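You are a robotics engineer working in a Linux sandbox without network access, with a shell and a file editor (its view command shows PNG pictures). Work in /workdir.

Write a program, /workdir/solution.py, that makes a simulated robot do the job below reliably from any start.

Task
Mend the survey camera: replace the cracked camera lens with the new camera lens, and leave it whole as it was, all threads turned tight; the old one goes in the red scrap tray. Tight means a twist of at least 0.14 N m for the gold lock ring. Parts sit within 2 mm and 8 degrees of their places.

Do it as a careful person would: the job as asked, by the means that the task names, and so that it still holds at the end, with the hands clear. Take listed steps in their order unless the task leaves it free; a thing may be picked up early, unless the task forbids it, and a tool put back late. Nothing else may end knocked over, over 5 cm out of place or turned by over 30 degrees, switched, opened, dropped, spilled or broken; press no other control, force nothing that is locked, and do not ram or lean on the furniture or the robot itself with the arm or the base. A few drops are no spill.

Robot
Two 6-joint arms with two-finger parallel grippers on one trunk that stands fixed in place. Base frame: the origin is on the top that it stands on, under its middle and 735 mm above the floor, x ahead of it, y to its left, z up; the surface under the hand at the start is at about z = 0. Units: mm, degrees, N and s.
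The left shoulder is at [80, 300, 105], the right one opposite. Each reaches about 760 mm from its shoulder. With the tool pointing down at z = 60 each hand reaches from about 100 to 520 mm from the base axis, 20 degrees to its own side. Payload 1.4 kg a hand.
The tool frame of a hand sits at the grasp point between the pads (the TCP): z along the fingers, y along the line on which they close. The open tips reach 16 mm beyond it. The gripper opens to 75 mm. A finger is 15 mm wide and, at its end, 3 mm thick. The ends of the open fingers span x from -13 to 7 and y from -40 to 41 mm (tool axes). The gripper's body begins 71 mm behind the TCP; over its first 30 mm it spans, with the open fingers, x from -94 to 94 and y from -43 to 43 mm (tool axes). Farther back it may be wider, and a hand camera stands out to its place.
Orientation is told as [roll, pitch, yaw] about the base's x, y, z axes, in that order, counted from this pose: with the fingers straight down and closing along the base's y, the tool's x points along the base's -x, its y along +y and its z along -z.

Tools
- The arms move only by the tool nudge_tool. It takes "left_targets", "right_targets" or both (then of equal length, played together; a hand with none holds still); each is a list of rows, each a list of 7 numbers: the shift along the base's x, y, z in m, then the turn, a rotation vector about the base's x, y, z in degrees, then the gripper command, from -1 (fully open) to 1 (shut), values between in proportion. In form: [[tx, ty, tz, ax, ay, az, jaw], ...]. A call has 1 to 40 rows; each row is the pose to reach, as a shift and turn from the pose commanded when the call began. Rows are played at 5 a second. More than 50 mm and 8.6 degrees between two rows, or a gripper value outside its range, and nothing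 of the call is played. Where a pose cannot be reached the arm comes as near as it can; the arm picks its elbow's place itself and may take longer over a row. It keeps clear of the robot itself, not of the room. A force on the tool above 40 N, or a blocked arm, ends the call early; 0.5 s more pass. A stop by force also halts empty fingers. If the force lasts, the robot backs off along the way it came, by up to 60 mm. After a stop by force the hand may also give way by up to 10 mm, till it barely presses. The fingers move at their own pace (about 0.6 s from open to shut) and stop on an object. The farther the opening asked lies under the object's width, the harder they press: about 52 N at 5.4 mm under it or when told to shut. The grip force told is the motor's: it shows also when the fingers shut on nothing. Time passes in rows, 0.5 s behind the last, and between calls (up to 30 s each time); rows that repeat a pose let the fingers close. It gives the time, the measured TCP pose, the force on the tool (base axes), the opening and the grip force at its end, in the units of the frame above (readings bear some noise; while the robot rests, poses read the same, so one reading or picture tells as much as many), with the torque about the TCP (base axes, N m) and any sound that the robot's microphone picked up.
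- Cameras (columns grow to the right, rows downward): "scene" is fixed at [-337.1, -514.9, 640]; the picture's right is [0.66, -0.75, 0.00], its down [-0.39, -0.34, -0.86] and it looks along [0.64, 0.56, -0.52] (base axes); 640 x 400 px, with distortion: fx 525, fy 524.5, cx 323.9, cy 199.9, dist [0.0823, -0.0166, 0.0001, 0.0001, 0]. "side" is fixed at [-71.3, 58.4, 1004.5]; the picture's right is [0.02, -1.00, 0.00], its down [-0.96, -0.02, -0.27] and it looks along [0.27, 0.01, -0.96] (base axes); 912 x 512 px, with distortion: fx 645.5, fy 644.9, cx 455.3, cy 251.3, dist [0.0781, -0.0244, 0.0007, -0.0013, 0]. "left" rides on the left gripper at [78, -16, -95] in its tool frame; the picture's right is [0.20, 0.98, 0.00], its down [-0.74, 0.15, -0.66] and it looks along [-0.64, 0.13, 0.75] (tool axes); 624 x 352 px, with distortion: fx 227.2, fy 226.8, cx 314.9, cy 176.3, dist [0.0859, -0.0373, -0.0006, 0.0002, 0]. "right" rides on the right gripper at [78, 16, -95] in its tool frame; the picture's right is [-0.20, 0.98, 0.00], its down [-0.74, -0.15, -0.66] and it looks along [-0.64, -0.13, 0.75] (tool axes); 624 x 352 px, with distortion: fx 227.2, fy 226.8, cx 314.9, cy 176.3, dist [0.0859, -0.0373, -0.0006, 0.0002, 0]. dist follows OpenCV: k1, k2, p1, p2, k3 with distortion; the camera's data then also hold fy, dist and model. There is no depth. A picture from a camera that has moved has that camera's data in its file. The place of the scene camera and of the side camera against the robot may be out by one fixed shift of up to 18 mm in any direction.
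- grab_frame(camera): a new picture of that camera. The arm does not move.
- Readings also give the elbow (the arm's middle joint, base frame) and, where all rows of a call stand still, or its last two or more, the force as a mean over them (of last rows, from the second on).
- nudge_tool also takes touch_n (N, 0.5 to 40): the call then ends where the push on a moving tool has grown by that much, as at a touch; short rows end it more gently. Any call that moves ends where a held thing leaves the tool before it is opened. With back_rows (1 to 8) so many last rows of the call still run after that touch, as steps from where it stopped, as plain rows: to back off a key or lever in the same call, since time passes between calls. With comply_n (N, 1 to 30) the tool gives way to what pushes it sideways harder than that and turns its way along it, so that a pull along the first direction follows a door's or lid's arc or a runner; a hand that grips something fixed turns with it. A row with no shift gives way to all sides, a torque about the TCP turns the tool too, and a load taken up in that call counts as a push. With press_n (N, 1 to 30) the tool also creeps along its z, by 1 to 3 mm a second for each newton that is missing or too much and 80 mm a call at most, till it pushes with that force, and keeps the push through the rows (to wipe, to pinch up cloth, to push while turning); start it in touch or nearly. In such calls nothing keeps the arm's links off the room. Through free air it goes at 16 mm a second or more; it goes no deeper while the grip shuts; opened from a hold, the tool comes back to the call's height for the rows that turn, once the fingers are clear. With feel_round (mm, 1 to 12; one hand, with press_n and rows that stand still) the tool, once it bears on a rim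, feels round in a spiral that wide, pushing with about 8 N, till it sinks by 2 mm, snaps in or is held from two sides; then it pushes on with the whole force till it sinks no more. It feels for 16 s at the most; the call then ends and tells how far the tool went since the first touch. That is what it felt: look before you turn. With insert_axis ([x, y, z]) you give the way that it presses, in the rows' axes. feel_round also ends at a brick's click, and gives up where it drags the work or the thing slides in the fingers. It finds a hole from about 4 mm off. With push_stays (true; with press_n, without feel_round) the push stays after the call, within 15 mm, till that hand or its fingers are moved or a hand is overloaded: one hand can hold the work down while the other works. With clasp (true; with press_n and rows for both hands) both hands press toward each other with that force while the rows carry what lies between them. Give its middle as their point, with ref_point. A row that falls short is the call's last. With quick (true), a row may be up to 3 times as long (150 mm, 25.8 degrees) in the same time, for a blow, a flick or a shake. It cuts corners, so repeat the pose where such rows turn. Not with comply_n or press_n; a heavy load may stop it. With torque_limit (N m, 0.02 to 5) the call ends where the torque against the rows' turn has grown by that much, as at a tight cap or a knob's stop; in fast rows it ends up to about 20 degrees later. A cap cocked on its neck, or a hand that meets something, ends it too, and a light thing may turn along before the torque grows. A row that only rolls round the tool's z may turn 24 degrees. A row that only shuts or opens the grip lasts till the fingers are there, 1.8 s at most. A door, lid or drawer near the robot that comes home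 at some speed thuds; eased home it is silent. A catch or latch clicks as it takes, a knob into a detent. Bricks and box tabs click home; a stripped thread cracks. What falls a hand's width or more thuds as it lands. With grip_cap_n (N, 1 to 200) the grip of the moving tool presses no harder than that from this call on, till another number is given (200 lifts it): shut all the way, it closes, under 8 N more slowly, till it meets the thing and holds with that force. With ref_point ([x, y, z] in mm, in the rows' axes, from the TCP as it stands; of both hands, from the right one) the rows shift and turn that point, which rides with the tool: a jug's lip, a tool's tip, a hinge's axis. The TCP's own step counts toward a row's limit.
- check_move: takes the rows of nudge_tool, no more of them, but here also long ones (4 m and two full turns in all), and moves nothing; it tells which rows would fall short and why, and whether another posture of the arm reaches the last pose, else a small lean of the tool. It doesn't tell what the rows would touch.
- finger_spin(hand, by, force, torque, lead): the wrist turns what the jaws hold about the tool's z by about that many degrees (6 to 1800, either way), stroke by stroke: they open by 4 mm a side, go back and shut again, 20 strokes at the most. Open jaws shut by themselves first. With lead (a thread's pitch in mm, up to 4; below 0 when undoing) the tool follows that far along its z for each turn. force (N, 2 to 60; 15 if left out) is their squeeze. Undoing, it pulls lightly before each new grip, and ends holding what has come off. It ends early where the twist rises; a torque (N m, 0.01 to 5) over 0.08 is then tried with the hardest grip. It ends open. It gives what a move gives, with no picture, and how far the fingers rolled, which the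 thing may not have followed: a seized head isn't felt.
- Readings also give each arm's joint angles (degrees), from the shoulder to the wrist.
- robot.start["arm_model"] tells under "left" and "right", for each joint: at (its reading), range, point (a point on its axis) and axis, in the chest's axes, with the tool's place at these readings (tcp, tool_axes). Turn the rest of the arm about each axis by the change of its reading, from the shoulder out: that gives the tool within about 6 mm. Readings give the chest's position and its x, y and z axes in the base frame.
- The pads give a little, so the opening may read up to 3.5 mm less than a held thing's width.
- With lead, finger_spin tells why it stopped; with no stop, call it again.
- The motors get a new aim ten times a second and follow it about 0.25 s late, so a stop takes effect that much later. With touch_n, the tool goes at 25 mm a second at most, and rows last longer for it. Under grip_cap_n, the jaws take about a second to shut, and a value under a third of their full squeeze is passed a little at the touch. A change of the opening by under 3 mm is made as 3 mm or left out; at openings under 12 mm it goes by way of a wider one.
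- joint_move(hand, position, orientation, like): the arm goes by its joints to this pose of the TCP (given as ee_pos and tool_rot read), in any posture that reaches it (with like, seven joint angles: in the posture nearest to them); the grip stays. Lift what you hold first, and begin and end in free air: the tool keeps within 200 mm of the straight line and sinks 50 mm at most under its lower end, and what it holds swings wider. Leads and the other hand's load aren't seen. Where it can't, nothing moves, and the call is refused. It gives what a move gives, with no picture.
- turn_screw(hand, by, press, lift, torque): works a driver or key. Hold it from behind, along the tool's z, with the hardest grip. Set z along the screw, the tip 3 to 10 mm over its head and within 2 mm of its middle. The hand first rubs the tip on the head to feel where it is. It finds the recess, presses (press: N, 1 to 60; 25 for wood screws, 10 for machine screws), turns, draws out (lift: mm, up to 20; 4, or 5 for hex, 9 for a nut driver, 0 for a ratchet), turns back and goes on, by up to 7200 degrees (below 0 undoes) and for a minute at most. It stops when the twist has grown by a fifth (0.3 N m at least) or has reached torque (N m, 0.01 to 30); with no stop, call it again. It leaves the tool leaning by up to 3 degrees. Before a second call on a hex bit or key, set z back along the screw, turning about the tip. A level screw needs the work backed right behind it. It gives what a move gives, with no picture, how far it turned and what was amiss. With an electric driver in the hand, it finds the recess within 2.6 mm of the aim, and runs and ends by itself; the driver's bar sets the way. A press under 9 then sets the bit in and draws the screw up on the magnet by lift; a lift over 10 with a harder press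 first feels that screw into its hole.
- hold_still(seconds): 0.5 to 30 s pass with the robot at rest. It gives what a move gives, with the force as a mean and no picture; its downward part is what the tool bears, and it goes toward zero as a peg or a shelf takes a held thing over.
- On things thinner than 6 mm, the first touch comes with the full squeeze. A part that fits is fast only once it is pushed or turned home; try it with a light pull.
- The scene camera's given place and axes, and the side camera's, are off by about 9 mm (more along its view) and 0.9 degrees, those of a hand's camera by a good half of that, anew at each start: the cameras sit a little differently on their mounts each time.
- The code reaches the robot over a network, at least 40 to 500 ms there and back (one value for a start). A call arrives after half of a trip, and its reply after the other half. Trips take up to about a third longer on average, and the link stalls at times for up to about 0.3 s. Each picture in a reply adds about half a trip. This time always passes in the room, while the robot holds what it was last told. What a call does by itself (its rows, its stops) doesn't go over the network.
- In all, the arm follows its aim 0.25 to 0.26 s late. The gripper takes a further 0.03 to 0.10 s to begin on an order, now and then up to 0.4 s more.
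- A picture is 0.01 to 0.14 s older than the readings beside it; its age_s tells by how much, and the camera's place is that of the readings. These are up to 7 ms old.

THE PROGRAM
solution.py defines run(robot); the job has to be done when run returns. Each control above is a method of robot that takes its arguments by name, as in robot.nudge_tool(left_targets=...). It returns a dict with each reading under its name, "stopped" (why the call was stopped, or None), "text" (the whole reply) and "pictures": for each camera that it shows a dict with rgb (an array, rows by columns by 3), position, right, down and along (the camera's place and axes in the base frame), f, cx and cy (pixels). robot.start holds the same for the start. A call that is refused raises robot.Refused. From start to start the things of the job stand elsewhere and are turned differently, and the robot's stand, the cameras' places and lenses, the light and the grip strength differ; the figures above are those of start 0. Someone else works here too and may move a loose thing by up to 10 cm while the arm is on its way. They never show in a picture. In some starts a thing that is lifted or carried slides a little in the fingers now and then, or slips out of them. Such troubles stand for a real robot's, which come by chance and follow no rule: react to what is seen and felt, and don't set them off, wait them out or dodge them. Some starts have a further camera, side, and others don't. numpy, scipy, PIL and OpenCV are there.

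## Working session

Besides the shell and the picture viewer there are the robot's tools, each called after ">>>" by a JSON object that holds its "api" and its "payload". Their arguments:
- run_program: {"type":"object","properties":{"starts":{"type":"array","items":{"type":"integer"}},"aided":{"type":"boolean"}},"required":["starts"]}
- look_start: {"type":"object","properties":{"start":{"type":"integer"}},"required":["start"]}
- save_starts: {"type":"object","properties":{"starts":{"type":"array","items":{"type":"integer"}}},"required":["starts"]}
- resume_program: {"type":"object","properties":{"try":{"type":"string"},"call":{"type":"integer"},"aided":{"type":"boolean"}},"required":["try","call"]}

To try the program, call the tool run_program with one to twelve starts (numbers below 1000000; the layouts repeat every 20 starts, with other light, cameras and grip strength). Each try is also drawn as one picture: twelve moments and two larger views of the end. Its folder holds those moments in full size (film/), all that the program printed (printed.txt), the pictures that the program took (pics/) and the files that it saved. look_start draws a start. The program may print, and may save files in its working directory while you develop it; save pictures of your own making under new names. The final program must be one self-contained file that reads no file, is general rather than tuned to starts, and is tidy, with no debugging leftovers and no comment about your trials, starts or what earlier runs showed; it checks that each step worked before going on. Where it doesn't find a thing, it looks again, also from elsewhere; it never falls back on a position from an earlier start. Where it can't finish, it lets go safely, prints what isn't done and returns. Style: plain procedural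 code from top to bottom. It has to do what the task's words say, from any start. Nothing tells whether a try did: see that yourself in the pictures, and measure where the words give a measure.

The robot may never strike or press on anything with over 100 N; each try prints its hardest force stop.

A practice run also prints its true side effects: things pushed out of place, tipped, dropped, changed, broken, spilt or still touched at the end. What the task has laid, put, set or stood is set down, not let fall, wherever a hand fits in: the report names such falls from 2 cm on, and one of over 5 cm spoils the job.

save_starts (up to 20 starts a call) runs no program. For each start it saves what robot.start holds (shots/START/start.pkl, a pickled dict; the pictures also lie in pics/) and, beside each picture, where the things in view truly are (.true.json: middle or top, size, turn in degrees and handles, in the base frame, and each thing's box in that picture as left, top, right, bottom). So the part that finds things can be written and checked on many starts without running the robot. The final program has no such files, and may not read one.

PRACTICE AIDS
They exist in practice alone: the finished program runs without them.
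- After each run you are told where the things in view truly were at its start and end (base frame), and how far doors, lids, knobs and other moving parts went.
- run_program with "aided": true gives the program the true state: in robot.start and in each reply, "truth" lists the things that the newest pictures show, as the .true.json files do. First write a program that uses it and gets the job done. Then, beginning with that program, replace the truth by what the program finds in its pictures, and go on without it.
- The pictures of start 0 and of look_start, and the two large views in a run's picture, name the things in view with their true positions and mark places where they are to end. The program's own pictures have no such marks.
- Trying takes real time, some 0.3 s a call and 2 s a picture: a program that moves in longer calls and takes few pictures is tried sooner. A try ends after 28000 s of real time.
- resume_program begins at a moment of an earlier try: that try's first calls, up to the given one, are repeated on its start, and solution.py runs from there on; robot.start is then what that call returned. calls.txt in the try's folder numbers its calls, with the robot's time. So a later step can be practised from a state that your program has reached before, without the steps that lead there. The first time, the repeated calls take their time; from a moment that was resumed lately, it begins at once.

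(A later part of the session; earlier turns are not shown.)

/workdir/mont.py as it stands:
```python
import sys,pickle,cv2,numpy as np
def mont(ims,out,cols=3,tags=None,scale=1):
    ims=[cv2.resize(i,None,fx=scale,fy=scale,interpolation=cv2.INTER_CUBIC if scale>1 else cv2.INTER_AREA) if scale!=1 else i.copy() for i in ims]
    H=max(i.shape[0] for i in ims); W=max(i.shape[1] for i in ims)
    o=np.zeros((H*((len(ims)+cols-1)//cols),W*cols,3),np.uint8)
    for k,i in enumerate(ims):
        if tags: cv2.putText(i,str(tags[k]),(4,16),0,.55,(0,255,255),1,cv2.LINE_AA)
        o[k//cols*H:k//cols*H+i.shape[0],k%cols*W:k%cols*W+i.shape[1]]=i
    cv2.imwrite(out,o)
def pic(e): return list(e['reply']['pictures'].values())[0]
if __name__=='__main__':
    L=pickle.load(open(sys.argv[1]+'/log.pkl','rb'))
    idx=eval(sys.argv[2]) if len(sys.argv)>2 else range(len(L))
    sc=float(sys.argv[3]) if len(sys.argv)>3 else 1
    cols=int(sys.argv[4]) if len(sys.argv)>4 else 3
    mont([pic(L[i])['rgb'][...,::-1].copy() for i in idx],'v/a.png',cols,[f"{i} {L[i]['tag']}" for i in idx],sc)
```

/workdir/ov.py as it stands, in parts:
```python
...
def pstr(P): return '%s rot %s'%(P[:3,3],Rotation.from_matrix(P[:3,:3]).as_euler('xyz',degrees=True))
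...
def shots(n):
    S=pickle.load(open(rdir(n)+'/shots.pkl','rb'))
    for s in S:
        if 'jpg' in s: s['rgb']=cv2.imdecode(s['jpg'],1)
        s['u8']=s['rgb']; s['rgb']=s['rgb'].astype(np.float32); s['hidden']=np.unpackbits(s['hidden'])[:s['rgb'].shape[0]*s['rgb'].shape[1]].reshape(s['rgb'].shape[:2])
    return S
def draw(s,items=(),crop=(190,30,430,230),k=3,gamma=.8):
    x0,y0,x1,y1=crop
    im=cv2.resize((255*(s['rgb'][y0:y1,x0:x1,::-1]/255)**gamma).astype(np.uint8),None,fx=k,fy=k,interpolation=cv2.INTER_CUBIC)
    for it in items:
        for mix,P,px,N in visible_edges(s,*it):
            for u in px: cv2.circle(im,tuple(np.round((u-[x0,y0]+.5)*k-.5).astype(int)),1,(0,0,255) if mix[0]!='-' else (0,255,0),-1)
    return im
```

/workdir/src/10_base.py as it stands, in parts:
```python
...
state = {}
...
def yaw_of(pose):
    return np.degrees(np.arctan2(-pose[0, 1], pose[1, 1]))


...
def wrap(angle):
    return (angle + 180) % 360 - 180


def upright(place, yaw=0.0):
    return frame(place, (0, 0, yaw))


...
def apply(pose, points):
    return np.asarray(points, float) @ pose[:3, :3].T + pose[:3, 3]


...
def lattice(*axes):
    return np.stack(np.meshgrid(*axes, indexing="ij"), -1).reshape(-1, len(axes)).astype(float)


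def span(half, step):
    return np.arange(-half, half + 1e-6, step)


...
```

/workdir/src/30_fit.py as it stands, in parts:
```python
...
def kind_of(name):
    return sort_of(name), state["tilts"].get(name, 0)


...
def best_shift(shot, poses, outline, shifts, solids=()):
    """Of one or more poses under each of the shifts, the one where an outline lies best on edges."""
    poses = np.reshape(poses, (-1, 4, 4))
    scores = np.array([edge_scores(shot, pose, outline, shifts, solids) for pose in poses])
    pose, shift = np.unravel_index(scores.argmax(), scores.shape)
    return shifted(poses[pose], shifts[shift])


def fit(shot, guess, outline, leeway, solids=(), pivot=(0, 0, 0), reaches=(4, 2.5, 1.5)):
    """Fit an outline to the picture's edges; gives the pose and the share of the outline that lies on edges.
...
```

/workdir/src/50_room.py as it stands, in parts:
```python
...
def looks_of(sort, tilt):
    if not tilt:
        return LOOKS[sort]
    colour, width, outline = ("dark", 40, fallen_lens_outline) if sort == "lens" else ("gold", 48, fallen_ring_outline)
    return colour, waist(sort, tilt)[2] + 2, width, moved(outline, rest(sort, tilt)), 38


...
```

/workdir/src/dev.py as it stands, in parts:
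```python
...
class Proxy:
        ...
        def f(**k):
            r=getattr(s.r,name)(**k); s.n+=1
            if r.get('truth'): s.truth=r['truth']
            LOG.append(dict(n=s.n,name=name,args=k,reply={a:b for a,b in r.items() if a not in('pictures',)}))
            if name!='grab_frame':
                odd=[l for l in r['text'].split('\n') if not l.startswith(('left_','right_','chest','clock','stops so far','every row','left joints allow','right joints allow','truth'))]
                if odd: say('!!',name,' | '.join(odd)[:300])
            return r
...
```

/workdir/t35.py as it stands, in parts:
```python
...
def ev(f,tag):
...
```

```bash
cd /workdir && cat src/40_arm.py src/50_room.py
```

```text
# ---------------------------------------------------------------- the arms and where they truly are

def begin(robot):
    """Start with an empty map of the table, and with each arm's model as the robot gives it."""
    state.clear()
    state.update(robot=robot, reply=robot.start, things={"trunk": np.eye(4)}, tilts={}, lost={}, held=None,
                 busy=None, blocked=[], refused=[], mat=np.zeros(MAP_SHAPE, bool), thread=0.0)
    chest = frame(robot.start["chest position"])
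    chest[:3, :3] = np.transpose(robot.start["chest axes"])
    for hand in HANDS:
        model = robot.start["arm_model"][hand]
        joints = norm(model["axis"], axis=1) > 0.5
        at, axes, points, ranges = (np.array(model[key], float)[joints] for key in ("at", "axis", "point", "range"))
        ranges[2, 0] = max(ranges[2, 0], LEAST_ELBOW)
        tool = frame(model["tcp"])
        tool[:3, :3] = Rotation.from_matrix(np.transpose(model["tool_axes"])).as_matrix()
        state[hand] = {"joints": joints, "at": at, "axes": axes @ chest[:3, :3].T, "points": apply(chest, points),
                       "ranges": ranges, "tool": chest @ tool, "gap": FULL_GAP, "calibrated": False,
                       "mount": inv(read_pose(hand)) @ given_pose(robot.start["pictures"][hand]),
                       "seen at": np.zeros((0, 6)), "seen errors": np.zeros((0, 6)),
                       "joint error": np.zeros(6), "fixed error": np.zeros(6), "local errors": np.zeros((0, 6))}
        state["things"][hand + " foot"] = frame((*state[hand]["points"][0, :2], 0))


def reading(hand, name):
    return np.array(state["reply"][hand + "_" + name], float)


def read_pose(hand):
    """The tool's pose as the motors tell it."""
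    pose = frame(reading(hand, "ee_pos"))
    pose[:3, :3] = Rotation.from_euler("xyz", reading(hand, "tool_rot"), degrees=True).as_matrix()
    return pose @ DOWN


def joint_angles(hand):
    return reading(hand, "joint angles")[None, state[hand]["joints"]]


def chain(hand, angles):
    """Tool poses as they would be read at these joint angles, and their Jacobians."""
    arm = state[hand]
    poses, axes, points = np.tile(np.eye(4), (len(angles), 1, 1)), [], []
    for axis, point, turns in zip(arm["axes"], arm["points"], (angles - arm["at"]).T):
        axes.append(poses[:, :3, :3] @ axis)
        points.append(poses[:, :3, :3] @ point + poses[:, :3, 3])
        poses[:, :3, :3] = Rotation.from_rotvec(axes[-1] * turns[:, None], degrees=True).as_matrix() @ poses[:, :3, :3]
        poses[:, :3, 3] = points[-1] - poses[:, :3, :3] @ point
    poses = poses @ arm["tool"]
    columns = [np.c_[np.radians(np.cross(axis, poses[:, :3, 3] - point)), axis] for axis, point in zip(axes, points)]
    return poses, np.stack(columns, -1)


def closeness(angles, others):
    return np.exp(-0.5 * np.sum((angles[:, None] - others) ** 2, axis=2) / 60 ** 2)


def errors_at(hand, angles, jacobians):
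    """Shift and turn from the tool's reading to its true pose, at these joint angles."""
    arm = state[hand]
    return jacobians @ arm["joint error"] + arm["fixed error"] + closeness(angles, arm["seen at"]) @ arm["local errors"]


def learn(hand, tool):
    """Add a true pose of the tool to those seen before, and fit the arm's errors to them (a Gaussian process)."""
    arm = state[hand]
    angles = arm["seen at"] = np.vstack([arm["seen at"], joint_angles(hand)])[-40:]
    errors = arm["seen errors"] = np.vstack([arm["seen errors"], twists(tool, read_pose(hand))])[-40:]
    joint, fixed, noise, scale = 2.0, 30.0, 0.5, np.diag([1, 1, 1, 0.1, 0.1, 0.1])
    jacobians = chain(hand, angles)[1].reshape(-1, 6)
    likeness = fixed + closeness(angles, angles) + noise * np.eye(len(angles))
    kernel = joint * jacobians @ jacobians.T + np.kron(likeness, scale)
    weights = np.linalg.solve(kernel, errors.ravel())
    arm["joint error"], arm["local errors"] = joint * jacobians.T @ weights, weights.reshape(-1, 6) @ scale
    arm["fixed error"] = fixed * arm["local errors"].sum(axis=0) + noise * arm["local errors"][-1]


def tool_pose(hand):
    """The tool's true pose."""
    angles = joint_angles(hand)
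    return twisted(read_pose(hand), errors_at(hand, angles, chain(hand, angles)[1]))[0]


def polar(hand, places):
    """Distance and bearing of places from the foot of an arm."""
    way = np.asarray(places)[..., :2] - state[hand]["points"][0, :2]
    return norm(way, axis=-1), np.degrees(np.arctan2(way[..., 1], way[..., 0]))


def solve(hand, poses):
    """For true tool poses: joint angles, degrees left to the nearest joint's end, and the poses as read."""
    arm, poses = state[hand], np.array(poses)
    angles = np.tile(arm["at"], (len(poses), 1))
    angles[:, 0] = arm["axes"][0, 2] * polar(hand, poses[:, :3, 3])[1]
    for _ in range(16):
        reads, jacobians = chain(hand, angles)
        errors = errors_at(hand, angles, jacobians)
        misses = twists(poses, twisted(reads, errors))
        if np.abs(misses).max() < 0.05:
            break
        across = jacobians.transpose(0, 2, 1)
        steps = np.linalg.solve(across @ jacobians + 1e-3 * np.eye(6), across @ misses[..., None])[..., 0]
        angles += steps / np.maximum(np.abs(steps).max(axis=1, keepdims=True) / 30, 1)
    room = np.minimum(angles - arm["ranges"][:, 0], arm["ranges"][:, 1] - angles).min(axis=1)
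    return angles, room - 10 * norm(misses, axis=1), twisted(poses, -errors)


def calibrate(hand, picture):
    """Find how the hand's camera sits on its mount, from the open fingers in its picture."""
    arm, shot = state[hand], make_shot(picture, np.eye(4))
    fingers = finger_outline(reading(hand, "finger_gap"))
    tool = best_shift(shot, inv(arm["mount"]), lambda eye: fingers, lattice(span(12, 1), span(12, 1), span(26, 2)))
    tool, share = fit(shot, tool, lambda eye: fingers, (5, 5, 5, 0.4, 0.4, 0.4), pivot=arm["mount"][:3, 3])
    if share > 0.7:
        arm["mount"], arm["calibrated"] = inv(tool), True


def look(hand):
    """A picture from the hand's camera; the grid in it tells where the hand truly is, and where the mat is bare."""
    arm, picture = state[hand], state["robot"].grab_frame(camera=hand)["pictures"][hand]
    if not arm["calibrated"]:
        calibrate(hand, picture)
    tool = tool_pose(hand)
    shot = make_shot(picture, tool @ arm["mount"])
    shot["hidden"] = covered(shot, [apply(tool, solid) for solid in hand_solids(reading(hand, "finger_gap"))])
    pose = pose_from_grid(shot, tool[:3, 3]) if arm["calibrated"] else None
    shot["sure"] = pose is not None
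    if shot["sure"]:
        shot["pose"] = pose
        learn(hand, pose @ inv(arm["mount"]))
        near = norm(MAP - pose[:3, 3], axis=1) < 3 * pose[2, 3]
        state["mat"] |= (bare(shot, MAP) & near).reshape(MAP_SHAPE)
    return shot


# ---------------------------------------------------------------- moving

def rows_for(hand, reads, start):
    """The rows of nudge_tool that lead from one pose through others, all as the motors would tell them."""
    changes = twists(reads, start) * [0.001, 0.001, 0.001, 1, 1, 1]
    for before, turn in zip(changes[:, 3:], changes[1:, 3:]):
        other_way = turn * (1 - 360 / (norm(turn) + 1e-9))
        if norm(other_way - before) < norm(turn - before) > 90:
            turn[:] = other_way
    return np.c_[changes, np.full(len(changes), 1 - 2 * state[hand]["gap"] / FULL_GAP)].tolist()


def move(hand, poses, step=25.0, turn_step=8.0, wait=1, **options):
    """Send the tool through true poses on straight lines; False where a torque limit ended it."""
    reads = [read_pose(hand)]
    for goal in solve(hand, poses)[2]:
        twist = twists(goal, reads[-1])
        count = int(np.ceil(max(norm(twist[0, :3]) / step, norm(twist[0, 3:]) / turn_step, 1)))
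        reads += list(twisted(reads[-1], twist * np.arange(1, count + 1)[:, None] / count))
    reads += reads[-1:] * wait
    for first in range(1, len(reads), 21):
        rows = rows_for(hand, reads[first:first + 21], reads[first - 1])
        state["reply"] = state["robot"].nudge_tool(**{hand + "_targets": rows}, **options)
        stopped = state["reply"]["stopped"]
        if stopped and "torque grew" in stopped:
            return False
        if stopped and "held thing" in stopped:
            raise Setback(stopped)
        if stopped or "leant on" in state["reply"]["text"]:
            state["blocked"].append((hand, poses[-1]))
            raise Setback(stopped or "the arm touches something")
    return True


def settle(hand, goal):
    """Take up what the soft joints left short of the goal."""
    for _ in range(3):
        distance, angle = apart(goal, tool_pose(hand))
        if distance < 1.0 and angle < 0.8:
            return
        if distance > 25 or angle > 10:
            raise Setback("the hand fell short")
        move(hand, [goal])


def aloft(hand, pose):
    """The pose at travelling height, leaning outward as far as the arm needs, and its joint angles."""
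    top = raised(pose, max(TRAVEL_HEIGHT - pose[2, 3], 0))
    bearing = np.radians(polar(hand, top[:3, 3])[1])
    leans = np.arange(0, 50, 4)
    options = twisted(top, leans[:, None] * [0, 0, 0, np.sin(bearing), -np.cos(bearing), 0])
    angles, room, _ = solve(hand, options)
    best = np.argmax(np.minimum(room, 4) - 0.01 * leans)
    return options[best], np.clip(angles[best], *(state[hand]["ranges"] + [3, -3]).T)


def drawn_in(hand, pose, radius):
    """The pose, moved toward the arm's foot until it lies within a radius."""
    distance, bearing = polar(hand, pose[:3, 3])
    return shifted(pose, apply(upright((0, 0, 0), bearing), (min(radius - distance, 0), 0, 0)))


def route(hand, goal):
    """Poses that lead up, over and down to the goal; the arm draws in on the way where it would come near things."""
    start, heights, options = tool_pose(hand), height_map(), []
    for radius in (600, 280, 240, 200):
        stops = [start, drawn_in(hand, start, radius), drawn_in(hand, goal, radius), goal]
        stops = [aloft(hand, pose)[1] for pose in stops]
        legs = [np.linspace(a, b, int(np.abs(b - a).max() / 6 + 1.9))[1:] for a, b in zip(stops, stops[1:])]
        angles = np.vstack(stops[:1] + legs)
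        reads, jacobians = chain(hand, angles)
        poses = twisted(reads, errors_at(hand, angles, jacobians))
        options.append((crowding(raised(poses, -25), heights, FULL_GAP).sum() + len(poses), [*poses, goal]))
    return min(options, key=lambda option: option[0])[1]


def can_reach(hand, goal):
    """Whether the way to a pose is clear of things, and the robot says that it can go it."""
    make_way(hand)
    poses = route(hand, goal)
    near = crowding(np.array(poses[:-1]), height_map(), FULL_GAP)
    if near.max() > max(near[0], near[-1]) + 30:
        return False
    rows = rows_for(hand, solve(hand, poses[:-2:3] + poses[-2:])[2], read_pose(hand))
    return "fall short" not in state["robot"].check_move(**{hand + "_targets": rows})["text"]


def grip_pose(place, yaw, lean=0.0, depth=0.0):
    """The tool over a place that lies depth beyond its TCP; it leans about the line on which the fingers close."""
    return upright(place, yaw) @ frame(turn=(0, -lean, 0)) @ DOWN @ frame((0, 0, -depth))


def park(hand):
    """Bring a hand out to its own side, clear of the work."""
    foot = state[hand]["points"][0]
    side = upright((*foot[:2], TRAVEL_HEIGHT), 35 * np.sign(foot[1]))
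    move(hand, route(hand, side @ grip_pose((220, 0, 0), 0, 8)))
    state["busy"] = None


def make_way(hand):
    if state["busy"] not in (None, hand):
        park(state["busy"])
    state["busy"] = hand


def travel(hand, goal):
    """Bring a hand to travelling height over the goal, with the other one out of its way."""
    make_way(hand)
    goal = aloft(hand, goal)[0]
    move(hand, route(hand, goal))
    state["refused"].clear()
    distance, angle = apart(goal, tool_pose(hand))
    if distance > 25 or angle > 10:
        raise Setback("the hand fell short")


def set_gap(hand, gap, rise=0.0, **options):
    state[hand]["gap"] = gap
    move(hand, [raised(tool_pose(hand), rise)], wait=3, **options)


# ---------------------------------------------------------------- what stands where

CELL = 4.0
MAP_X, MAP_Y = np.arange(-100, 760, CELL), np.arange(-700, 700, CELL)
MAP, MAP_SHAPE = lattice(MAP_X, MAP_Y, [0]), (len(MAP_X), len(MAP_Y))

# Per sort of thing, the boxes that it fills: x from, x to, y from, y to, top.
BOXES = {"trunk": [(-100, 30, -35, 35, 400)],
         "foot": [(-45, 45, -45, 45, 140)],
         "leaflet": [(-100 + 12 * step, 100, -216, 216, 20 * step + 15) for step in range(14)],
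         "vise": [(-60, 60, -100, 100, PLATE_TOP), (-33, 48, -39, 39, 60), (-30, 30, -58, 58, 45),
                  (-22, 22, -122, -58, 46), (-21, 21, -21, 21, COLLAR_TOP)],
         "tray": [(-65, 65, -50, 50, TRAY_FLOOR), (-66, -61, -50, 50, TRAY_TOP), (61, 66, -50, 50, TRAY_TOP),
                  (-65, 65, -51, -46, TRAY_TOP), (-65, 65, 46, 51, TRAY_TOP)]}


def boxes_of(name):
    if sort_of(name) in BOXES:
        return BOXES[sort_of(name)]
    points = np.vstack(solids_of(name, np.eye(4)))
    low, high = points.min(axis=0), points.max(axis=0)
    return [(low[0], high[0], low[1], high[1], high[2])]


def known_heights(without=None):
    """A map of how high the known things stand, if need be without one of them."""
    heights = np.zeros(len(MAP), np.float32)
    for name, pose in state["things"].items():
        near = np.nonzero(np.abs(MAP - pose[:3, 3])[:, :2].max(axis=1) < 250)[0]
        x, y, _ = apply(inv(upright(pose[:3, 3], yaw_of(pose))), MAP[near]).T
        for x0, x1, y0, y1, top in boxes_of(name) * (name != without):
            inside = near[(x >= x0) & (x <= x1) & (y >= y0) & (y <= y1)]
            heights[inside] = np.maximum(heights[inside], pose[2, 3] + top)
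    return heights.reshape(MAP_SHAPE)


def depth_in(mask):
    return CELL * cv2.distanceTransform(mask.astype(np.uint8), cv2.DIST_L2, 5)


def height_map():
    """How high things may stand: known ones by their boxes, all else that is no bare mat as a steep hill."""
    known = known_heights()
    return np.maximum(known, np.minimum(1.7 * depth_in(~state["mat"] & (known == 0)), 280))


def on_map(image, points):
    return sample(image, (np.asarray(points)[..., 1::-1] - [MAP_Y[0], MAP_X[0]]) / CELL)


def patches(shot, colour, z):
    """Middle and sides of each patch of a colour, taken to lie at height z."""
    red, green, blue = cv2.split(cv2.GaussianBlur(shot["rgb"], (0, 0), 0.8))
    mask = {"blue": (blue > 1.3 * green) & (blue > 1.5 * red) & (blue > 40),
            "gold": (red > 1.5 * blue) & (green > 1.3 * blue) & (red < 1.6 * green) & (red > 50),
            "red": (red > 1.7 * green) & (red > 1.7 * blue) & (red > 50),
            "dark": np.maximum(red, green) < 0.3 * np.percentile(green, 80)}[colour]
    mask = (mask & (shot["hidden"] == 0)).astype(np.uint8)
    for operation in [cv2.MORPH_OPEN] * (colour == "dark") + [cv2.MORPH_CLOSE]:
< truncated lines 319-338 >
...ice([96], span(44, 22), [-103])
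    wrist = np.vstack([circle(105, -140, 24)[0], circle(75, -140, 16)[0]]) + [-43, 0, 0]
    return np.vstack([finger, finger * [1, -1, 1], body, camera, wrist])


def reach_costs(hand, poses):
    """How near each tool pose lies to the ends of the arm's reach; infinite beyond them."""
    angles, room, _ = solve(hand, poses)
    cramped = np.maximum(190 - polar(hand, poses[:, :3, 3])[0], 0)
    costs = np.where(room > 5, np.maximum(16 - room, 0) + 0.03 * np.abs(angles[:, 5]) + 0.3 * cramped, np.inf)
    for other, pose in state["blocked"] + state["refused"]:
        twist = twists(poses, pose)
        there = (other == hand) & (norm(twist[:, :3], axis=1) < 15)
        costs[there] += np.where(norm(twist[there, 3:], axis=1) < 12, np.inf, 10)
    return costs


def crowding(poses, heights, gap):
    """How near the hand comes to things at each tool pose."""
    points = hand_points(gap) @ poses[:, :3, :3].transpose(0, 2, 1) + poses[:, None, :3, 3]
    tops = on_map(cv2.dilate(heights, np.ones((5, 5), np.uint8)), points)
    return 3 * np.maximum((tops + 10 - points[..., 2]) * (tops > 2), 0).max(axis=1)


def confirmed(hand, pose):
    """Ask the robot whether a hand can go to a pose; a refused pose is not planned again from here."""
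    if can_reach(hand, pose):
        return True
    state["refused"].append((hand, pose))
    return False


def view(place, other=None):
    """A picture of a place from above, from another side than the other picture; None if no hand gets there."""
    options, z = lattice(YAWS[::2], (0, 12, 24), (0, 50, 100)), min(on_map(known_heights(), place), COLLAR_TOP)
    depths = (TRAVEL_HEIGHT - z) / np.cos(np.radians(options[:, 1]))
    poses = np.array([upright((*place[:2], 0), yaw) @ grip_pose((-back, 0, z), 0, lean, depth)
                      for (yaw, lean, back), depth in zip(options, depths)])
    costs = crowding(poses, height_map(), FULL_GAP)
    costs = np.where(costs < 15, costs + options @ (0, 0.2, 0.15), np.inf)
    if other:
        side = np.degrees(np.arctan2(*(place[:2] - other["pose"][:2, 3])[::-1]))
        costs += 0.3 * np.maximum(80 - np.abs(wrap(options[:, 0] - side)), 0)
    for _ in range(4):
        totals = np.array([costs + reach_costs(hand, poses) + 5 * (hand != state["busy"]) for hand in HANDS])
        if state["held"]:
            totals[HANDS.index(state["held"]["hand"]) - 1] = np.inf
        hand, best = np.unravel_index(totals.argmin(), totals.shape)
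        if totals.min() < 70 and confirmed(HANDS[hand], poses[best]):
            travel(HANDS[hand], poses[best])
            return look(HANDS[hand])
    return None


# ---------------------------------------------------------------- finding things

# Per sort of thing: its colour, the height and width of that colour, its outline, and where the mat shows round it.
LOOKS = {"tray": ("red", 22, 120, tray_outline, 95),
         "vise": ("gold", 82, 52, moved(ring_outline, frame((0, 0, RING_SEAT))), 125),
         "lens": ("blue", 37, 25, free_lens_outline, 32),
         "ring": ("gold", 10, 52, free_ring_outline, 38)}
# Per sort of thing on the mount: its outline and the height at which it rests loose.
MOUNTED = {"lens": (lens_outline, LENS_SEAT), "ring": (ring_outline, RING_LOOSE)}


def looks_of(sort, tilt):
    if not tilt:
        return LOOKS[sort]
    colour, width, outline = ("dark", 40, fallen_lens_outline) if sort == "lens" else ("gold", 48, fallen_ring_outline)
    return colour, waist(sort, tilt)[2] + 2, width, moved(outline, rest(sort, tilt)), 38


def outline_at(pose, kind):
    """A thing's outline; less of it shows while it is seated on the mount."""
    return MOUNTED[kind[0]][0] if pose[2, 3] > TRAY_TOP and not kind[1] else looks_of(*kind)[3]


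def floors_for(name, kind, place):
    """The heights on which a lost thing may rest in a certain way at a place: mat, tray's floor or vise's plate."""
    heights = known_heights(name).ravel()
    under, around = (heights[norm(MAP[:, :2] - place, axis=1) < reach] for reach in (10, 26))
    if not len(under) or under.min() > TRAY_TOP or leaning(*kind) and np.ptp(around) < 6:
        return []
    return [floor for floor in np.unique(around if leaning(*kind) else under) if floor <= PLATE_TOP]


def fit_kind(shot, pose, kind, leeway):
    """Fit a loose thing; gives its pose, its kind and the share on edges. A leaning one's tilt is fitted too."""
    solids = carried_solids()
    if not leaning(*kind):
        pose, share = fit(shot, pose, looks_of(*kind)[3], (leeway, leeway, 0, 0, 0, 8 * pointing(*kind)), solids)
        return pose, kind, share
    for _ in range(2):
        fitted, share = fit(shot, pose, looks_of(*kind)[3], (leeway, leeway, 1, 0, 8, 8), solids, waist(*kind))
        own, middle = fitted @ rest(*kind), apply(fitted, waist(*kind))
        kind = kind[0], tilt_of(own)
        floor = middle[2] - waist(*kind)[2] if pose[2, 3] > TRAY_TOP else pose[2, 3]
        pose = upright((*middle[:2], floor), np.degrees(np.arctan2(own[1, 2], own[0, 2])))
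    return pose, kind, share


def in_sight(shot, pose, z, width):
    """Whether all of a thing lies in the picture, clear of the hand."""
    return sample(shot["hidden"], project(shot, apply(pose, circle(width / 2, z)[0])), 1).mean() < 0.1


def flat_tilt(shot, pose):
    """Which way up a ring lies, from the height at which its narrow bore lets one see through."""
    rings = [np.vstack([circle(radius, z)[0] for radius in (10, 12, 14)]) for z in (1, RING_TOP - 1)]
    low, high = (sample(channel(shot, "gold"), project(shot, apply(pose, points))).mean() for points in rings)
    return 180 if high > low else 0


def sightings_as(name, kind, shot):
    """Where a picture shows a thing as one kind: how well, at what pose and as what kind."""
    colour, z, width, outline, around = looks_of(*kind)
    shifts = lattice(span(0.36 * width, width / 40), span(0.36 * width, width / 40), [0])
    sectors = np.arange(0, 360, 15).reshape(4, -1) if pointing(*kind) else [[0]]
    if name == "tray":
        sectors = [range(0, 180, 5)]
    lost = name in state["lost"] and kind[0] in SOLIDS
    middles = [middle for middle, sides in patches(shot, colour, z) if sides[0] > 0.3 * width and sides[1] < 2 * width]
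    places = [(*middle, floor) for middle in middles for floor in (floors_for(name, kind, middle) if lost else [0])]
    if lost and 0 < kind[1] < 30 and in_sight(shot, state["things"]["vise"], COLLAR_TOP, width):
        places += [mount_place(MOUNTED[kind[0]][1] + rise) for rise in (4, 12)]
    for place, yaws in product(places, sectors):
        pose = best_shift(shot, [upright(place, yaw) for yaw in yaws], outline, shifts, carried_solids())
        pose, fitted, share = fit_kind(shot, pose, kind, 4)
        if lost and not in_sight(shot, pose, z, width):
            continue
        if kind in (("ring", 0), ("ring", 180)) and kind[1] != flat_tilt(shot, pose):
            continue
        free = bare(shot, apply(pose, circle(around, 0)[0]) * [1, 1, 0]).mean()
        if share > 0.55 if place[2] else share > 0.6 and free > 0.2 and share + free / 2 > 0.85:
            yield share + free / 2 - beside(pose, shot["pose"]) / 1000 - 0.1 * leaning(*kind), pose, fitted


def sightings(name, shot):
    """Where a picture shows a thing. A lens or ring that has been lost may rest in any way, or on the mount."""
    sort, things = sort_of(name), state["things"]
    lost = name in state["lost"] and sort in SOLIDS
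    tilts = STABLE[sort] + LEANING[sort] if lost else [0]
    found = [sighting for tilt in tilts for sighting in sightings_as(name, (sort, tilt), shot)]
    if lost:
        outline, seat = MOUNTED[sort]
        pose = best_shift(shot, raised(things["vise"], seat), outline, lattice(span(2, 1), span(2, 1), np.arange(6)))
        pose, share = fit(shot, pose, outline, (2, 2, 3, 0, 0, 0))
        if share > 0.55 and on_vise(pose) and in_sight(shot, pose, *LOOKS[sort][1:3]):
            found.append((share + 0.5, pose, (sort, 0)))
    others = [pose for other, pose in things.items() if other != name and sort_of(other) == sort]
    return [(score, upright(pose[:3, 3], mark_yaw(shot, pose)[0]) if kind == ("lens", 0) else pose, kind)
            for score, pose, kind in found if all(beside(pose, other) > 25 for other in others)]


def best_of(found):
    return max(found, key=lambda sighting: sighting[0])


def note_best(name, found):
    if found:
        _, state["things"][name], (_, state["tilts"][name]) = best_of(found)
    return bool(found)


def borne_out(found, shot):
    """The sightings that another picture bears out, each with the share of its outline there added to its score."""
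    shares = [fit(shot, pose, outline_at(pose, kind), (1.5, 1.5, 1, 0, 0, 0), carried_solids(), reaches=(3, 1.5))[1]
              for _, pose, kind in found]
    return [(score + share, pose, kind) for (score, pose, kind), share in zip(found, shares) if share > 0.3]


def find(name):
    """Look for a thing at one place after the other, from where it last was, and check it from a second side."""
    if name in state["things"]:
        return
    last = state["lost"].get(name, frame((300, 0, 0)))[:2, 3]
    places = np.vstack([last + lattice(span(110, 110), span(130, 130)), lattice((90, 240, 390, 540), span(480, 160))])
    for aside, place in product((0, 60), places[np.argsort(norm(places - last, axis=1))]):
        first = view(place + aside)
        found = sightings(name, first) if first else []
        second = view(best_of(found)[1][:2, 3], first) if found else None
        if second:
            found = borne_out(found, second) + borne_out(sightings(name, second), first)
        if note_best(name, found):
            return
    raise Failed(f"the {name} was not found")


def forget(name):
    state["lost"][name] = state["things"].pop(name)


def find_leaflet():
    """The standing leaflet, from its footprint on the mat."""
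    around, best = span(240, CELL), 0.3
    for yaw in span(45, 2.5):
        x, y, _ = apply(upright((0, 0, 0), -yaw), lattice(around, around, [0])).T
        inside = (np.abs(x) < 92) & (np.abs(y) < 210)
        edging = (x > -116) & (x < 0) & (np.abs(y) < 230) & ~inside
        kernel = (edging / edging.sum() - 6 * inside / inside.sum()).reshape(len(around), -1)
        scores = cv2.filter2D(np.float32(state["mat"]), -1, kernel, borderType=cv2.BORDER_CONSTANT)
        if scores.max() > best:
            best, state["things"]["leaflet"] = scores.max(), upright(MAP[scores.argmax()], yaw)


def survey():
    """Look over the table with both hands, and find all that the job needs."""
    shots = []
    for hand in HANDS:
        foot = state[hand]["points"][0]
        inward = -np.sign(foot[1])
        for bearing, yaw in ((-8, 0), (28, 8), (58, 25)):
            travel(hand, upright((*foot[:2], TRAVEL_HEIGHT), inward * bearing) @ grip_pose((215, 0, 0), inward * yaw))
            shots.append(look(hand))
        if not len(state[hand]["seen at"]):
            raise Failed(f"the {hand} hand's camera could not be placed")
    find_leaflet()
    for name in ("vise", "tray", "new lens"):
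        note_best(name, [found for shot in shots if shot["sure"] for found in sightings(name, shot)])
        find(name)


def mount_place(z):
    return state["things"]["vise"][:3, 3] + (0, 0, z)


def on_vise(pose):
    return beside(pose, state["things"]["vise"]) < 18


def seated(name):
    """Whether a thing stands upright on the mount; looks for it where that is not known."""
    find(name)
    return on_vise(state["things"][name]) and not fallen(name)


def held_pose():
    return tool_pose(state["held"]["hand"]) @ state["held"]["grip"]


def carried_solids():
    return solids_of(state["held"]["name"], held_pose()) if state["held"] else []


def refit(name, shot, reach=5.0, rise=0.0):
    """Measure a thing anew near where it was; rise: how far its height may have changed."""
    pose, kind = state["things"][name], kind_of(name)
    outline = outline_at(pose, kind)
    poses = [pose @ upright((0, 0, 0), yaw) for yaw in span(20 * pointing(*kind), 10)]
    pose = best_shift(shot, poses, outline, lattice(span(reach, 1), span(reach, 1), span(rise, 1)), carried_solids())
    if seated(name):
        pose, share = fit(shot, pose, outline, (3, 3, rise, 0, 0, 0), carried_solids())
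    else:
        pose, kind, share = fit_kind(shot, pose, kind, 3)
    if share < (0.3 if pose[2, 3] > 2 or fallen(name) else 0.5):
        forget(name)
        raise Setback(f"the {name} is not where it was")
    state["things"][name], state["tilts"][name] = pose, kind[1]
    return pose


def mark_yaw(shot, pose):
    """The bearing of the red mark on a lens's rim, and how clearly it stands out."""
    rims = np.array([circle(radius, LENS_TOP, 360)[0] for radius in (12.9, 13.4, 13.9)])
    red = sample(channel(shot, "red"), project(shot, apply(pose, rims))).mean(axis=0)
    red -= np.median(red)
    peak, around = red.argmax(), np.arange(-15, 16)
    weight = np.maximum(red[(peak + around) % 360] - 0.4 * red[peak], 0)
    return yaw_of(pose) + peak + around @ weight / max(weight.sum(), 1e-6), red[peak]


def measure_vise():
    """From above: the axis of the camera's mount, and the way that its key slot points (the vise's -x)."""
    things = state["things"]
    find("vise")
    ring = raised(things["vise"], RING_SEAT)
    shot, share = view(ring[:3, 3]), 0.0
    if shot:
        ring = best_shift(shot, ring, ring_outline, lattice(span(8, 1), span(8, 1), [0]))
        ring, share = fit(shot, ring, ring_outline, (3, 3, 0, 0, 0, 0))
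    if share < 0.55:
        forget("vise")
        raise Setback("the camera in its vise could not be measured")
    axis = ring[:3, 3] * (1, 1, 0)
    poses = [upright(axis, yaw) for yaw in range(-90, 90, 2)]
    pose = best_shift(shot, poses, vise_outline, lattice(span(2, 2), span(2, 2), [0]))
    yaw = yaw_of(fit(shot, pose, vise_outline, (2, 2, 0, 0, 0, 3))[0])
    if abs(wrap(mark_yaw(shot, upright(axis + (0, 0, LENS_SEAT)))[0] - yaw)) < 90:
        yaw += 180
    things["vise"] = upright(axis, yaw)
    things["ring"], things["old lens"] = upright(axis + (0, 0, RING_SEAT)), upright(axis + (0, 0, LENS_SEAT), yaw + 180)


def free_spots(count):
    """Places with bare mat all round, well within an arm's reach and near the vise."""
    places = lattice(np.arange(100, 480, 20), span(480, 20), [0])
    room = on_map(depth_in(state["mat"] & (known_heights() == 0)), places)
    stretch = np.min([np.abs(polar(hand, places)[0] - 270) for hand in HANDS], axis=0)
    scores = 2 * np.minimum(room, 90) - 0.3 * norm(places - mount_place(0), axis=1) - stretch
    scores[room < 45] = -np.inf
    spots = []
    if not np.isfinite(scores.max()):
        raise Failed("there is no free spot on the mat")
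    while len(spots) < count and np.isfinite(scores.max()):
        spots.append(places[scores.argmax()])
        scores[norm(places - spots[-1], axis=1) < 90] = -np.inf
    return spots
```

```bash
cd /workdir && cat ov.py | head -60; cat t35.py | head -40
```

```text
import sys,pickle,glob
src=''.join(open(f).read() for f in sorted(glob.glob('/workdir/src/[0-9]*.py')))
exec(src)
from mont import mont
np.set_printoptions(suppress=True,precision=2,linewidth=220)
def pstr(P): return '%s rot %s'%(P[:3,3],Rotation.from_matrix(P[:3,:3]).as_euler('xyz',degrees=True))
def rdir(n): return glob.glob('/workdir/runs/%03d_*'%n)[0] if isinstance(n,int) else n
def shots(n):
    S=pickle.load(open(rdir(n)+'/shots.pkl','rb'))
    for s in S:
        if 'jpg' in s: s['rgb']=cv2.imdecode(s['jpg'],1)
        s['u8']=s['rgb']; s['rgb']=s['rgb'].astype(np.float32); s['hidden']=np.unpackbits(s['hidden'])[:s['rgb'].shape[0]*s['rgb'].shape[1]].reshape(s['rgb'].shape[:2])
    return S
def draw(s,items=(),crop=(190,30,430,230),k=3,gamma=.8):
    x0,y0,x1,y1=crop
    im=cv2.resize((255*(s['rgb'][y0:y1,x0:x1,::-1]/255)**gamma).astype(np.uint8),None,fx=k,fy=k,interpolation=cv2.INTER_CUBIC)
    for it in items:
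        for mix,P,px,N in visible_edges(s,*it):
            for u in px: cv2.circle(im,tuple(np.round((u-[x0,y0]+.5)*k-.5).astype(int)),1,(0,0,255) if mix[0]!='-' else (0,255,0),-1)
    return im
from t33 import *
def A(shot,held):
    tool, outline = shot["pose"] @ inv(shot['mount']), looks_of(*kind_of(held["name"]))[3]
    spin = upright((0, 0, 0), wrap(2 * (yaw_of(tool) - yaw_of(tool @ held["grip"]))) / 2)
    guess, pivot = tool @ held["grip"] @ spin, apply(inv(held["grip"] @ spin), (0, 0, 8))
    guesses = [guess, best_shift(shot, guess, outline, lattice(span(7, 1), [0], np.arange(-6, 19)) @ tool[:3, :3].T)]
    fits = [fit(shot, pose, outline, (2, 0.5, 2, 0, 1.5, 0), pivot=pivot, reaches=(3, 2, 1.5)) for pose in guesses]
    pose, share = max(fits, key=lambda found: found[1])
    if share > 0.45: held["grip"] = inv(tool) @ pose @ inv(spin)
    return share
def mk(lx,lz,lt,bonus,xs=0,least=0.45):
  def B(shot,held):
    tool, outline = shot["pose"] @ inv(shot['mount']), looks_of(*kind_of(held["name"]))[3]
    spin = upright((0, 0, 0), wrap(2 * (yaw_of(tool) - yaw_of(tool @ held["grip"]))) / 2)
    guess, pivot = tool @ held["grip"] @ spin, apply(inv(held["grip"] @ spin), (0, 0, 8))
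    guesses = [guess, best_shift(shot, guess, outline, lattice(span(xs, 1), [0], np.arange(0, 19)) @ tool[:3, :3].T)]
    fits = [fit(shot, pose, outline, (lx, 0.3, lz, 0, lt, 0), pivot=pivot, reaches=(3, 2, 1.5)) for pose in guesses]
    pose, share = fits[int(fits[1][1]>fits[0][1]+bonus)]
    if share > least: held["grip"] = inv(tool) @ pose @ inv(spin)
    return share
  return B
SEQ=[q for q in pickle.load(open('held.pkl','rb')) if len(q)>1 and q[0][3]]
def ev(f,tag):
    E=[];bad=[]
    for q in SEQ:
        s0=q[0][2]; held=dict(s0['held']); name=held['name']
        state.clear(); state['tilts']=s0.get('tilts',{}); mid=np.array([0,0,RING_TOP/2 if name=='ring' else LENS_TOP/2])
        own=rest(*kind_of(name))
        if abs(kind_of(name)[1]-q[0][3]['tilt'])>8 or s0['held']['choice'][1]<0 and not fallen(name): continue
        off=np.array(q[0][3]['centre'])-apply(held['from']@own,mid)
        for r,i,s,o in q[1:]:
            if not o or abs(s['gap']-s0['gap'])>3: continue
            s=prep(s); sh=f(s,held); P=s['pose']@inv(s['mount'])@held['grip']@own
            e=apply(P,mid)+off-o['centre']; E.append([norm(e[:2]),abs(e[2]),abs(tilt_of(P)-o['tilt']),fallen(name)])
            if E[-1][0]>3.5 or E[-1][1]>3.5 or E[-1][2]>5: bad.append('%s/%d%s:%s'%(r[5:8]+r[14:],i,name[0]+'f'*fallen(name),','.join('%.0f'%x for x in E[-1][:3])))
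    E=np.array(E)
    for k in (0,1):
        U=E[E[:,3]==k,:3]; b=[x for x in bad if ('f:' in x)==k]; print(tag,k,len(U),'rms',np.sqrt((np.minimum(U,5)**2).mean(0)),len(b),' '.join(b[:9]))
if __name__=='__main__':
    ev(lambda s,h:0,'none'); ev(mk(.3,1,.7,.05),'C'); ev(mk(.2,1,.4,.1,0,.55),'D')
```

```bash
cd /workdir && cat > t36.py <<'E'
from ov import *
S=shots('runs/035_start82'); state['tilts']={}
ims=[]
for i in (41,42,43,44,55,56):
    s=S[i]; h=s['held']; tool=s['pose']@inv(s['mount'])
    P=tool@h['grip']; o=[t for t in s['truth'] if t['name'].startswith('gold')][0]
    print(i,pstr(P),o['centre'],o['tilt'],h['grip'][:3,3],s['gap'])
    ims.append(draw(s,[(P,free_ring_outline)],crop=(230,70,400,230),k=3))
cv2.imwrite('t36.png',np.vstack([np.hstack(ims[:3]),np.hstack(ims[3:])]))
E
python3 t36.py
```

```text
41 [220.18 -75.3   -1.33] rot [  0.31   0.19 -19.65] [221.0, -78.0, 8.0] 0 [ 5.3  0.  20.4] 48.8
42 [219.53 -74.87  32.51] rot [  0.36   0.28 -19.69] [221.0, -77.0, 42.0] 0 [ 5.3  0.  20.4] 48.8
43 [377.28  -3.04 124.11] rot [-0.43 -0.14  0.43] [380.0, -5.0, 134.0] 1 [ 5.3  0.  20.4] 48.8
44 [380.04  -1.06 109.05] rot [ 0.04  0.21 -0.07] [382.0, -3.0, 118.0] 0 [ 5.3  0.  20.4] 48.8
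55 [220.14 -78.68  -1.58] rot [  0.12   0.08 -20.1 ] [220.0, -78.0, 7.0] 0 [ 2.93  0.   20.13] 48.6
56 [220.05 -79.02  32.76] rot [  0.02   0.14 -20.19] [220.0, -78.0, 41.0] 0 [ 2.93  0.   20.13] 48.6
```

View /workdir/t36.png

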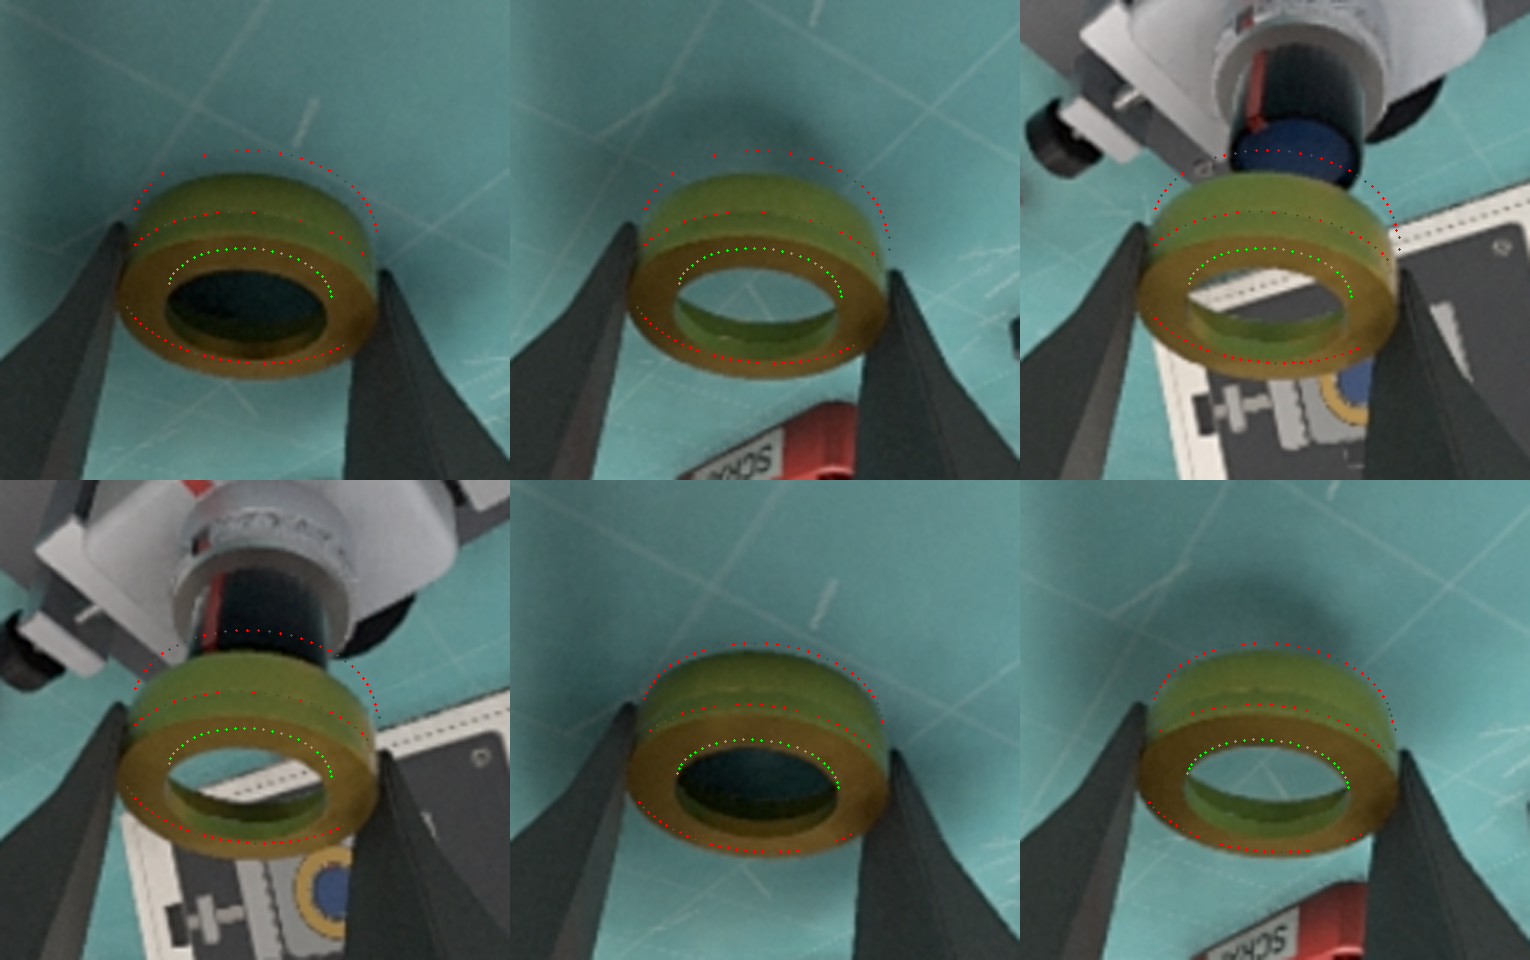

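```bash
cd /workdir && cat t33.py | head -30; grep -l "held.pkl" *.py; grep -n "held.pkl" t3*.py | cut -c1-200; ls runs | wc -l; nproc
```

```text
from ov import *
def prep(s):
    s=dict(s); s['u8']=cv2.imdecode(s['jpg'],1); s['rgb']=s['u8'].astype(np.float32); s['hidden']=np.unpackbits(s['hidden'])[:352*624].reshape(352,624); return s
def cases():
    for r,i,n,o,s in pickle.load(open('fallen.pkl','rb')):
        s=prep(s); c=np.array(o['centre'])
        if in_sight(s,frame((*c[:2],0)),c[2],50) and norm(c-s['pose'][:3,3])<400: yield r,i,n,o,s,c
def pat(shot,z,th,op,cl):
    red, green, blue = cv2.split(cv2.GaussianBlur(shot["rgb"], (0, 0), 0.8))
    mask=((np.maximum(red, green) < th * np.percentile(green, 80))&(shot['hidden']==0)).astype(np.uint8)
    if op[0]: mask=cv2.morphologyEx(mask,cv2.MORPH_OPEN,np.ones((op[0],)*2,np.uint8))
    mask=cv2.morphologyEx(mask,cv2.MORPH_CLOSE,np.ones((cl,cl),np.uint8))
    if op[1]: mask=cv2.morphologyEx(mask,cv2.MORPH_OPEN,np.ones((op[1],)*2,np.uint8))
    found=[]
    for contour in cv2.findContours(mask, cv2.RETR_EXTERNAL, cv2.CHAIN_APPROX_NONE)[0]:
        if cv2.contourArea(contour) > 12:
            middle, sides, _ = cv2.minAreaRect(np.float32(on_level(shot["pose"], rays(shot, contour[:, 0]), z)))
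            if norm(middle - shot["pose"][:2, 3]) < 3 * shot["pose"][2, 3] and min(sides)>12 and max(sides)<80: found.append(np.array(middle))
    return found
if __name__=='__main__':
  C=[c for c in cases() if c[2]!='ring']; print(len(C))
  for th,op,cl in [(.3,(0,0),7),(.3,(0,11),7),(.3,(7,0),7),(.22,(0,0),7),(.22,(0,9),7),(.22,(5,0),9),(.3,(7,0),11),(.25,(7,0),11),(.16,(0,9),9)]:
    miss=[];cnt=0
    for r,i,n,o,s,c in C:
        P=pat(s,20,th,op,cl); cnt+=len(P)
        if not P or min(norm(p-c[:2]) for p in P)>15: miss.append('%s/%d'%(r[5:8]+r[14:],i))
    print(th,op,cl,len(miss),'%.1f'%(cnt/len(C)),' '.join(miss[:9]))
t34.py
t35.py
t34.py:12:pickle.dump(out,open('held.pkl','wb')); print(len(out),sum(map(len,out)))
t35.py:22:SEQ=[q for q in pickle.load(open('held.pkl','rb')) if len(q)>1 and q[0][3]]
137
2
```

```bash
cd /workdir && cat t34.py && time python3 t34.py && cat > t37.py <<'E'
from t35 import *
def mk2(hand,least=0.52,xs=5,zs=3):
  def B(shot,held):
    tool, outline = shot["pose"] @ inv(shot['mount']), looks_of(*kind_of(held["name"]))[3]
    spin = upright((0, 0, 0), wrap(2 * (yaw_of(tool) - yaw_of(tool @ held["grip"]))) / 2)
    guess, pivot = tool @ held["grip"] @ spin, apply(inv(held["grip"] @ spin), (0, 0, 8))
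    searches = [np.zeros((1,3)), lattice([0],[0],np.arange(19)), lattice(span(xs,1),[0],span(zs,1))][:len(hand)]
    fits = [fit(shot, best_shift(shot, guess, outline, sh @ tool[:3,:3].T), outline, (0.2, 0.3, 1, 0, 0.4, 0), pivot=pivot, reaches=(3, 2, 1.5)) for sh in searches]
    pose, share = fits[np.argmax([f[1] for f in fits]-np.array(hand))]
    if share > least: held["grip"] = inv(tool) @ pose @ inv(spin)
    return share
  return B
ev(mk2((0,.1)),'now'); ev(mk2((0,.1,.25)),'x25'); ev(mk2((0,.1,.4)),'x40')
E
time python3 t37.py
```

```text
import pickle,glob,os
out=[]
for r in sorted(glob.glob('runs/0[123]*_start*')):
    if int(r[5:8])<18 or not os.path.exists(r+'/shots.pkl'): continue
    S=pickle.load(open(r+'/shots.pkl','rb')); seq=None
    for i,s in enumerate(S):
        h=s['held']
        if not h or 'tilts' not in s and int(r[5:8])>=22: seq=None; continue
        o=[o for o in s['truth'] or [] if o['name'].startswith({'ring':'gold','old lens':'crack','new lens':'new'}[h['name']])]
        if seq is None or not (seq[0][2]['held']['from']==h['from']).all(): seq=[]; out.append(seq)
        seq.append((r,i,s,o and o[0]))
pickle.dump(out,open('held.pkl','wb')); print(len(out),sum(map(len,out)))
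527 2178
real	0m3.376s
user	0m0.995s
sys	0m2.174s
Traceback (most recent call last):
  File "/workdir/t37.py", line 13, in <module>
    ev(mk2((0,.1)),'now'); ev(mk2((0,.1,.25)),'x25'); ev(mk2((0,.1,.4)),'x40')
    ~~^^^^^^^^^^^^^^^^^^^
  File "/workdir/t35.py", line 35, in ev
    if E[-1][0]>3.5 or E[-1][1]>3.5 or E[-1][2]>5: bad.append('%s/%d%s:%s'%(r[5:8]+r[14:],i,name[0]+'f'*fallen(name),','.join('%.0f'%x for x in E[-1][:3])))
                                                                                                    ~~~^~~~~~~~~~~~~
TypeError: can't multiply sequence by non-int of type 'numpy.bool'

real	1m1.454s
user	1m1.200s
sys	0m0.327s
```

```bash
cd /workdir && sed -i "s/'f'\*fallen(name)/'f'*int(fallen(name))/" t35.py && cat >> t37.py <<'E'
E
sed -i '$d' t37.py; cat >> t37.py <<'E'
import sys
hand={'now':(0,.1),'x25':(0,.1,.25),'x40':(0,.1,.4)}[sys.argv[1]]
ev(mk2(hand),sys.argv[1])
E
(python3 t37.py now > o_now.txt &) ; python3 t37.py x25; sleep 2; cat o_now.txt
```

```text
x25 0 1227 rms [1.12 0.86 0.59] 18 01921/24o:0,17,1 01921/25o:1,16,0 02936/36n:2,4,0 03155/38n:4,0,0 03155/39n:4,1,1 03362/20r:3,4,2 03362/21r:3,5,0 03363/33n:1,8,1 03363/34n:1,9,1
x25 1 328 rms [1.43 1.32 1.69] 17 02523/147rf:1,0,40 02523/148rf:1,0,77 02523/149rf:2,1,111 02523/196rf:1,6,4 02824/167rf:4,2,1 02824/175rf:6,3,1 03052/83nf:0,5,8 03052/84nf:0,5,6 03052/85nf:1,6,4
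now 0 1227 rms [1.09 0.89 0.61] 17 01921/24o:0,17,1 01921/25o:1,16,0 02936/36n:2,4,0 03155/38n:4,0,0 03155/39n:4,1,1 03362/20r:3,4,2 03362/21r:3,5,0 03363/33n:1,8,1 03363/34n:1,9,1
now 1 328 rms [1.43 1.32 1.69] 17 02523/147rf:1,0,40 02523/148rf:1,0,77 02523/149rf:2,1,111 02523/196rf:1,6,4 02824/167rf:4,2,1 02824/175rf:6,3,1 03052/83nf:0,5,8 03052/84nf:0,5,6 03052/85nf:1,6,4
```

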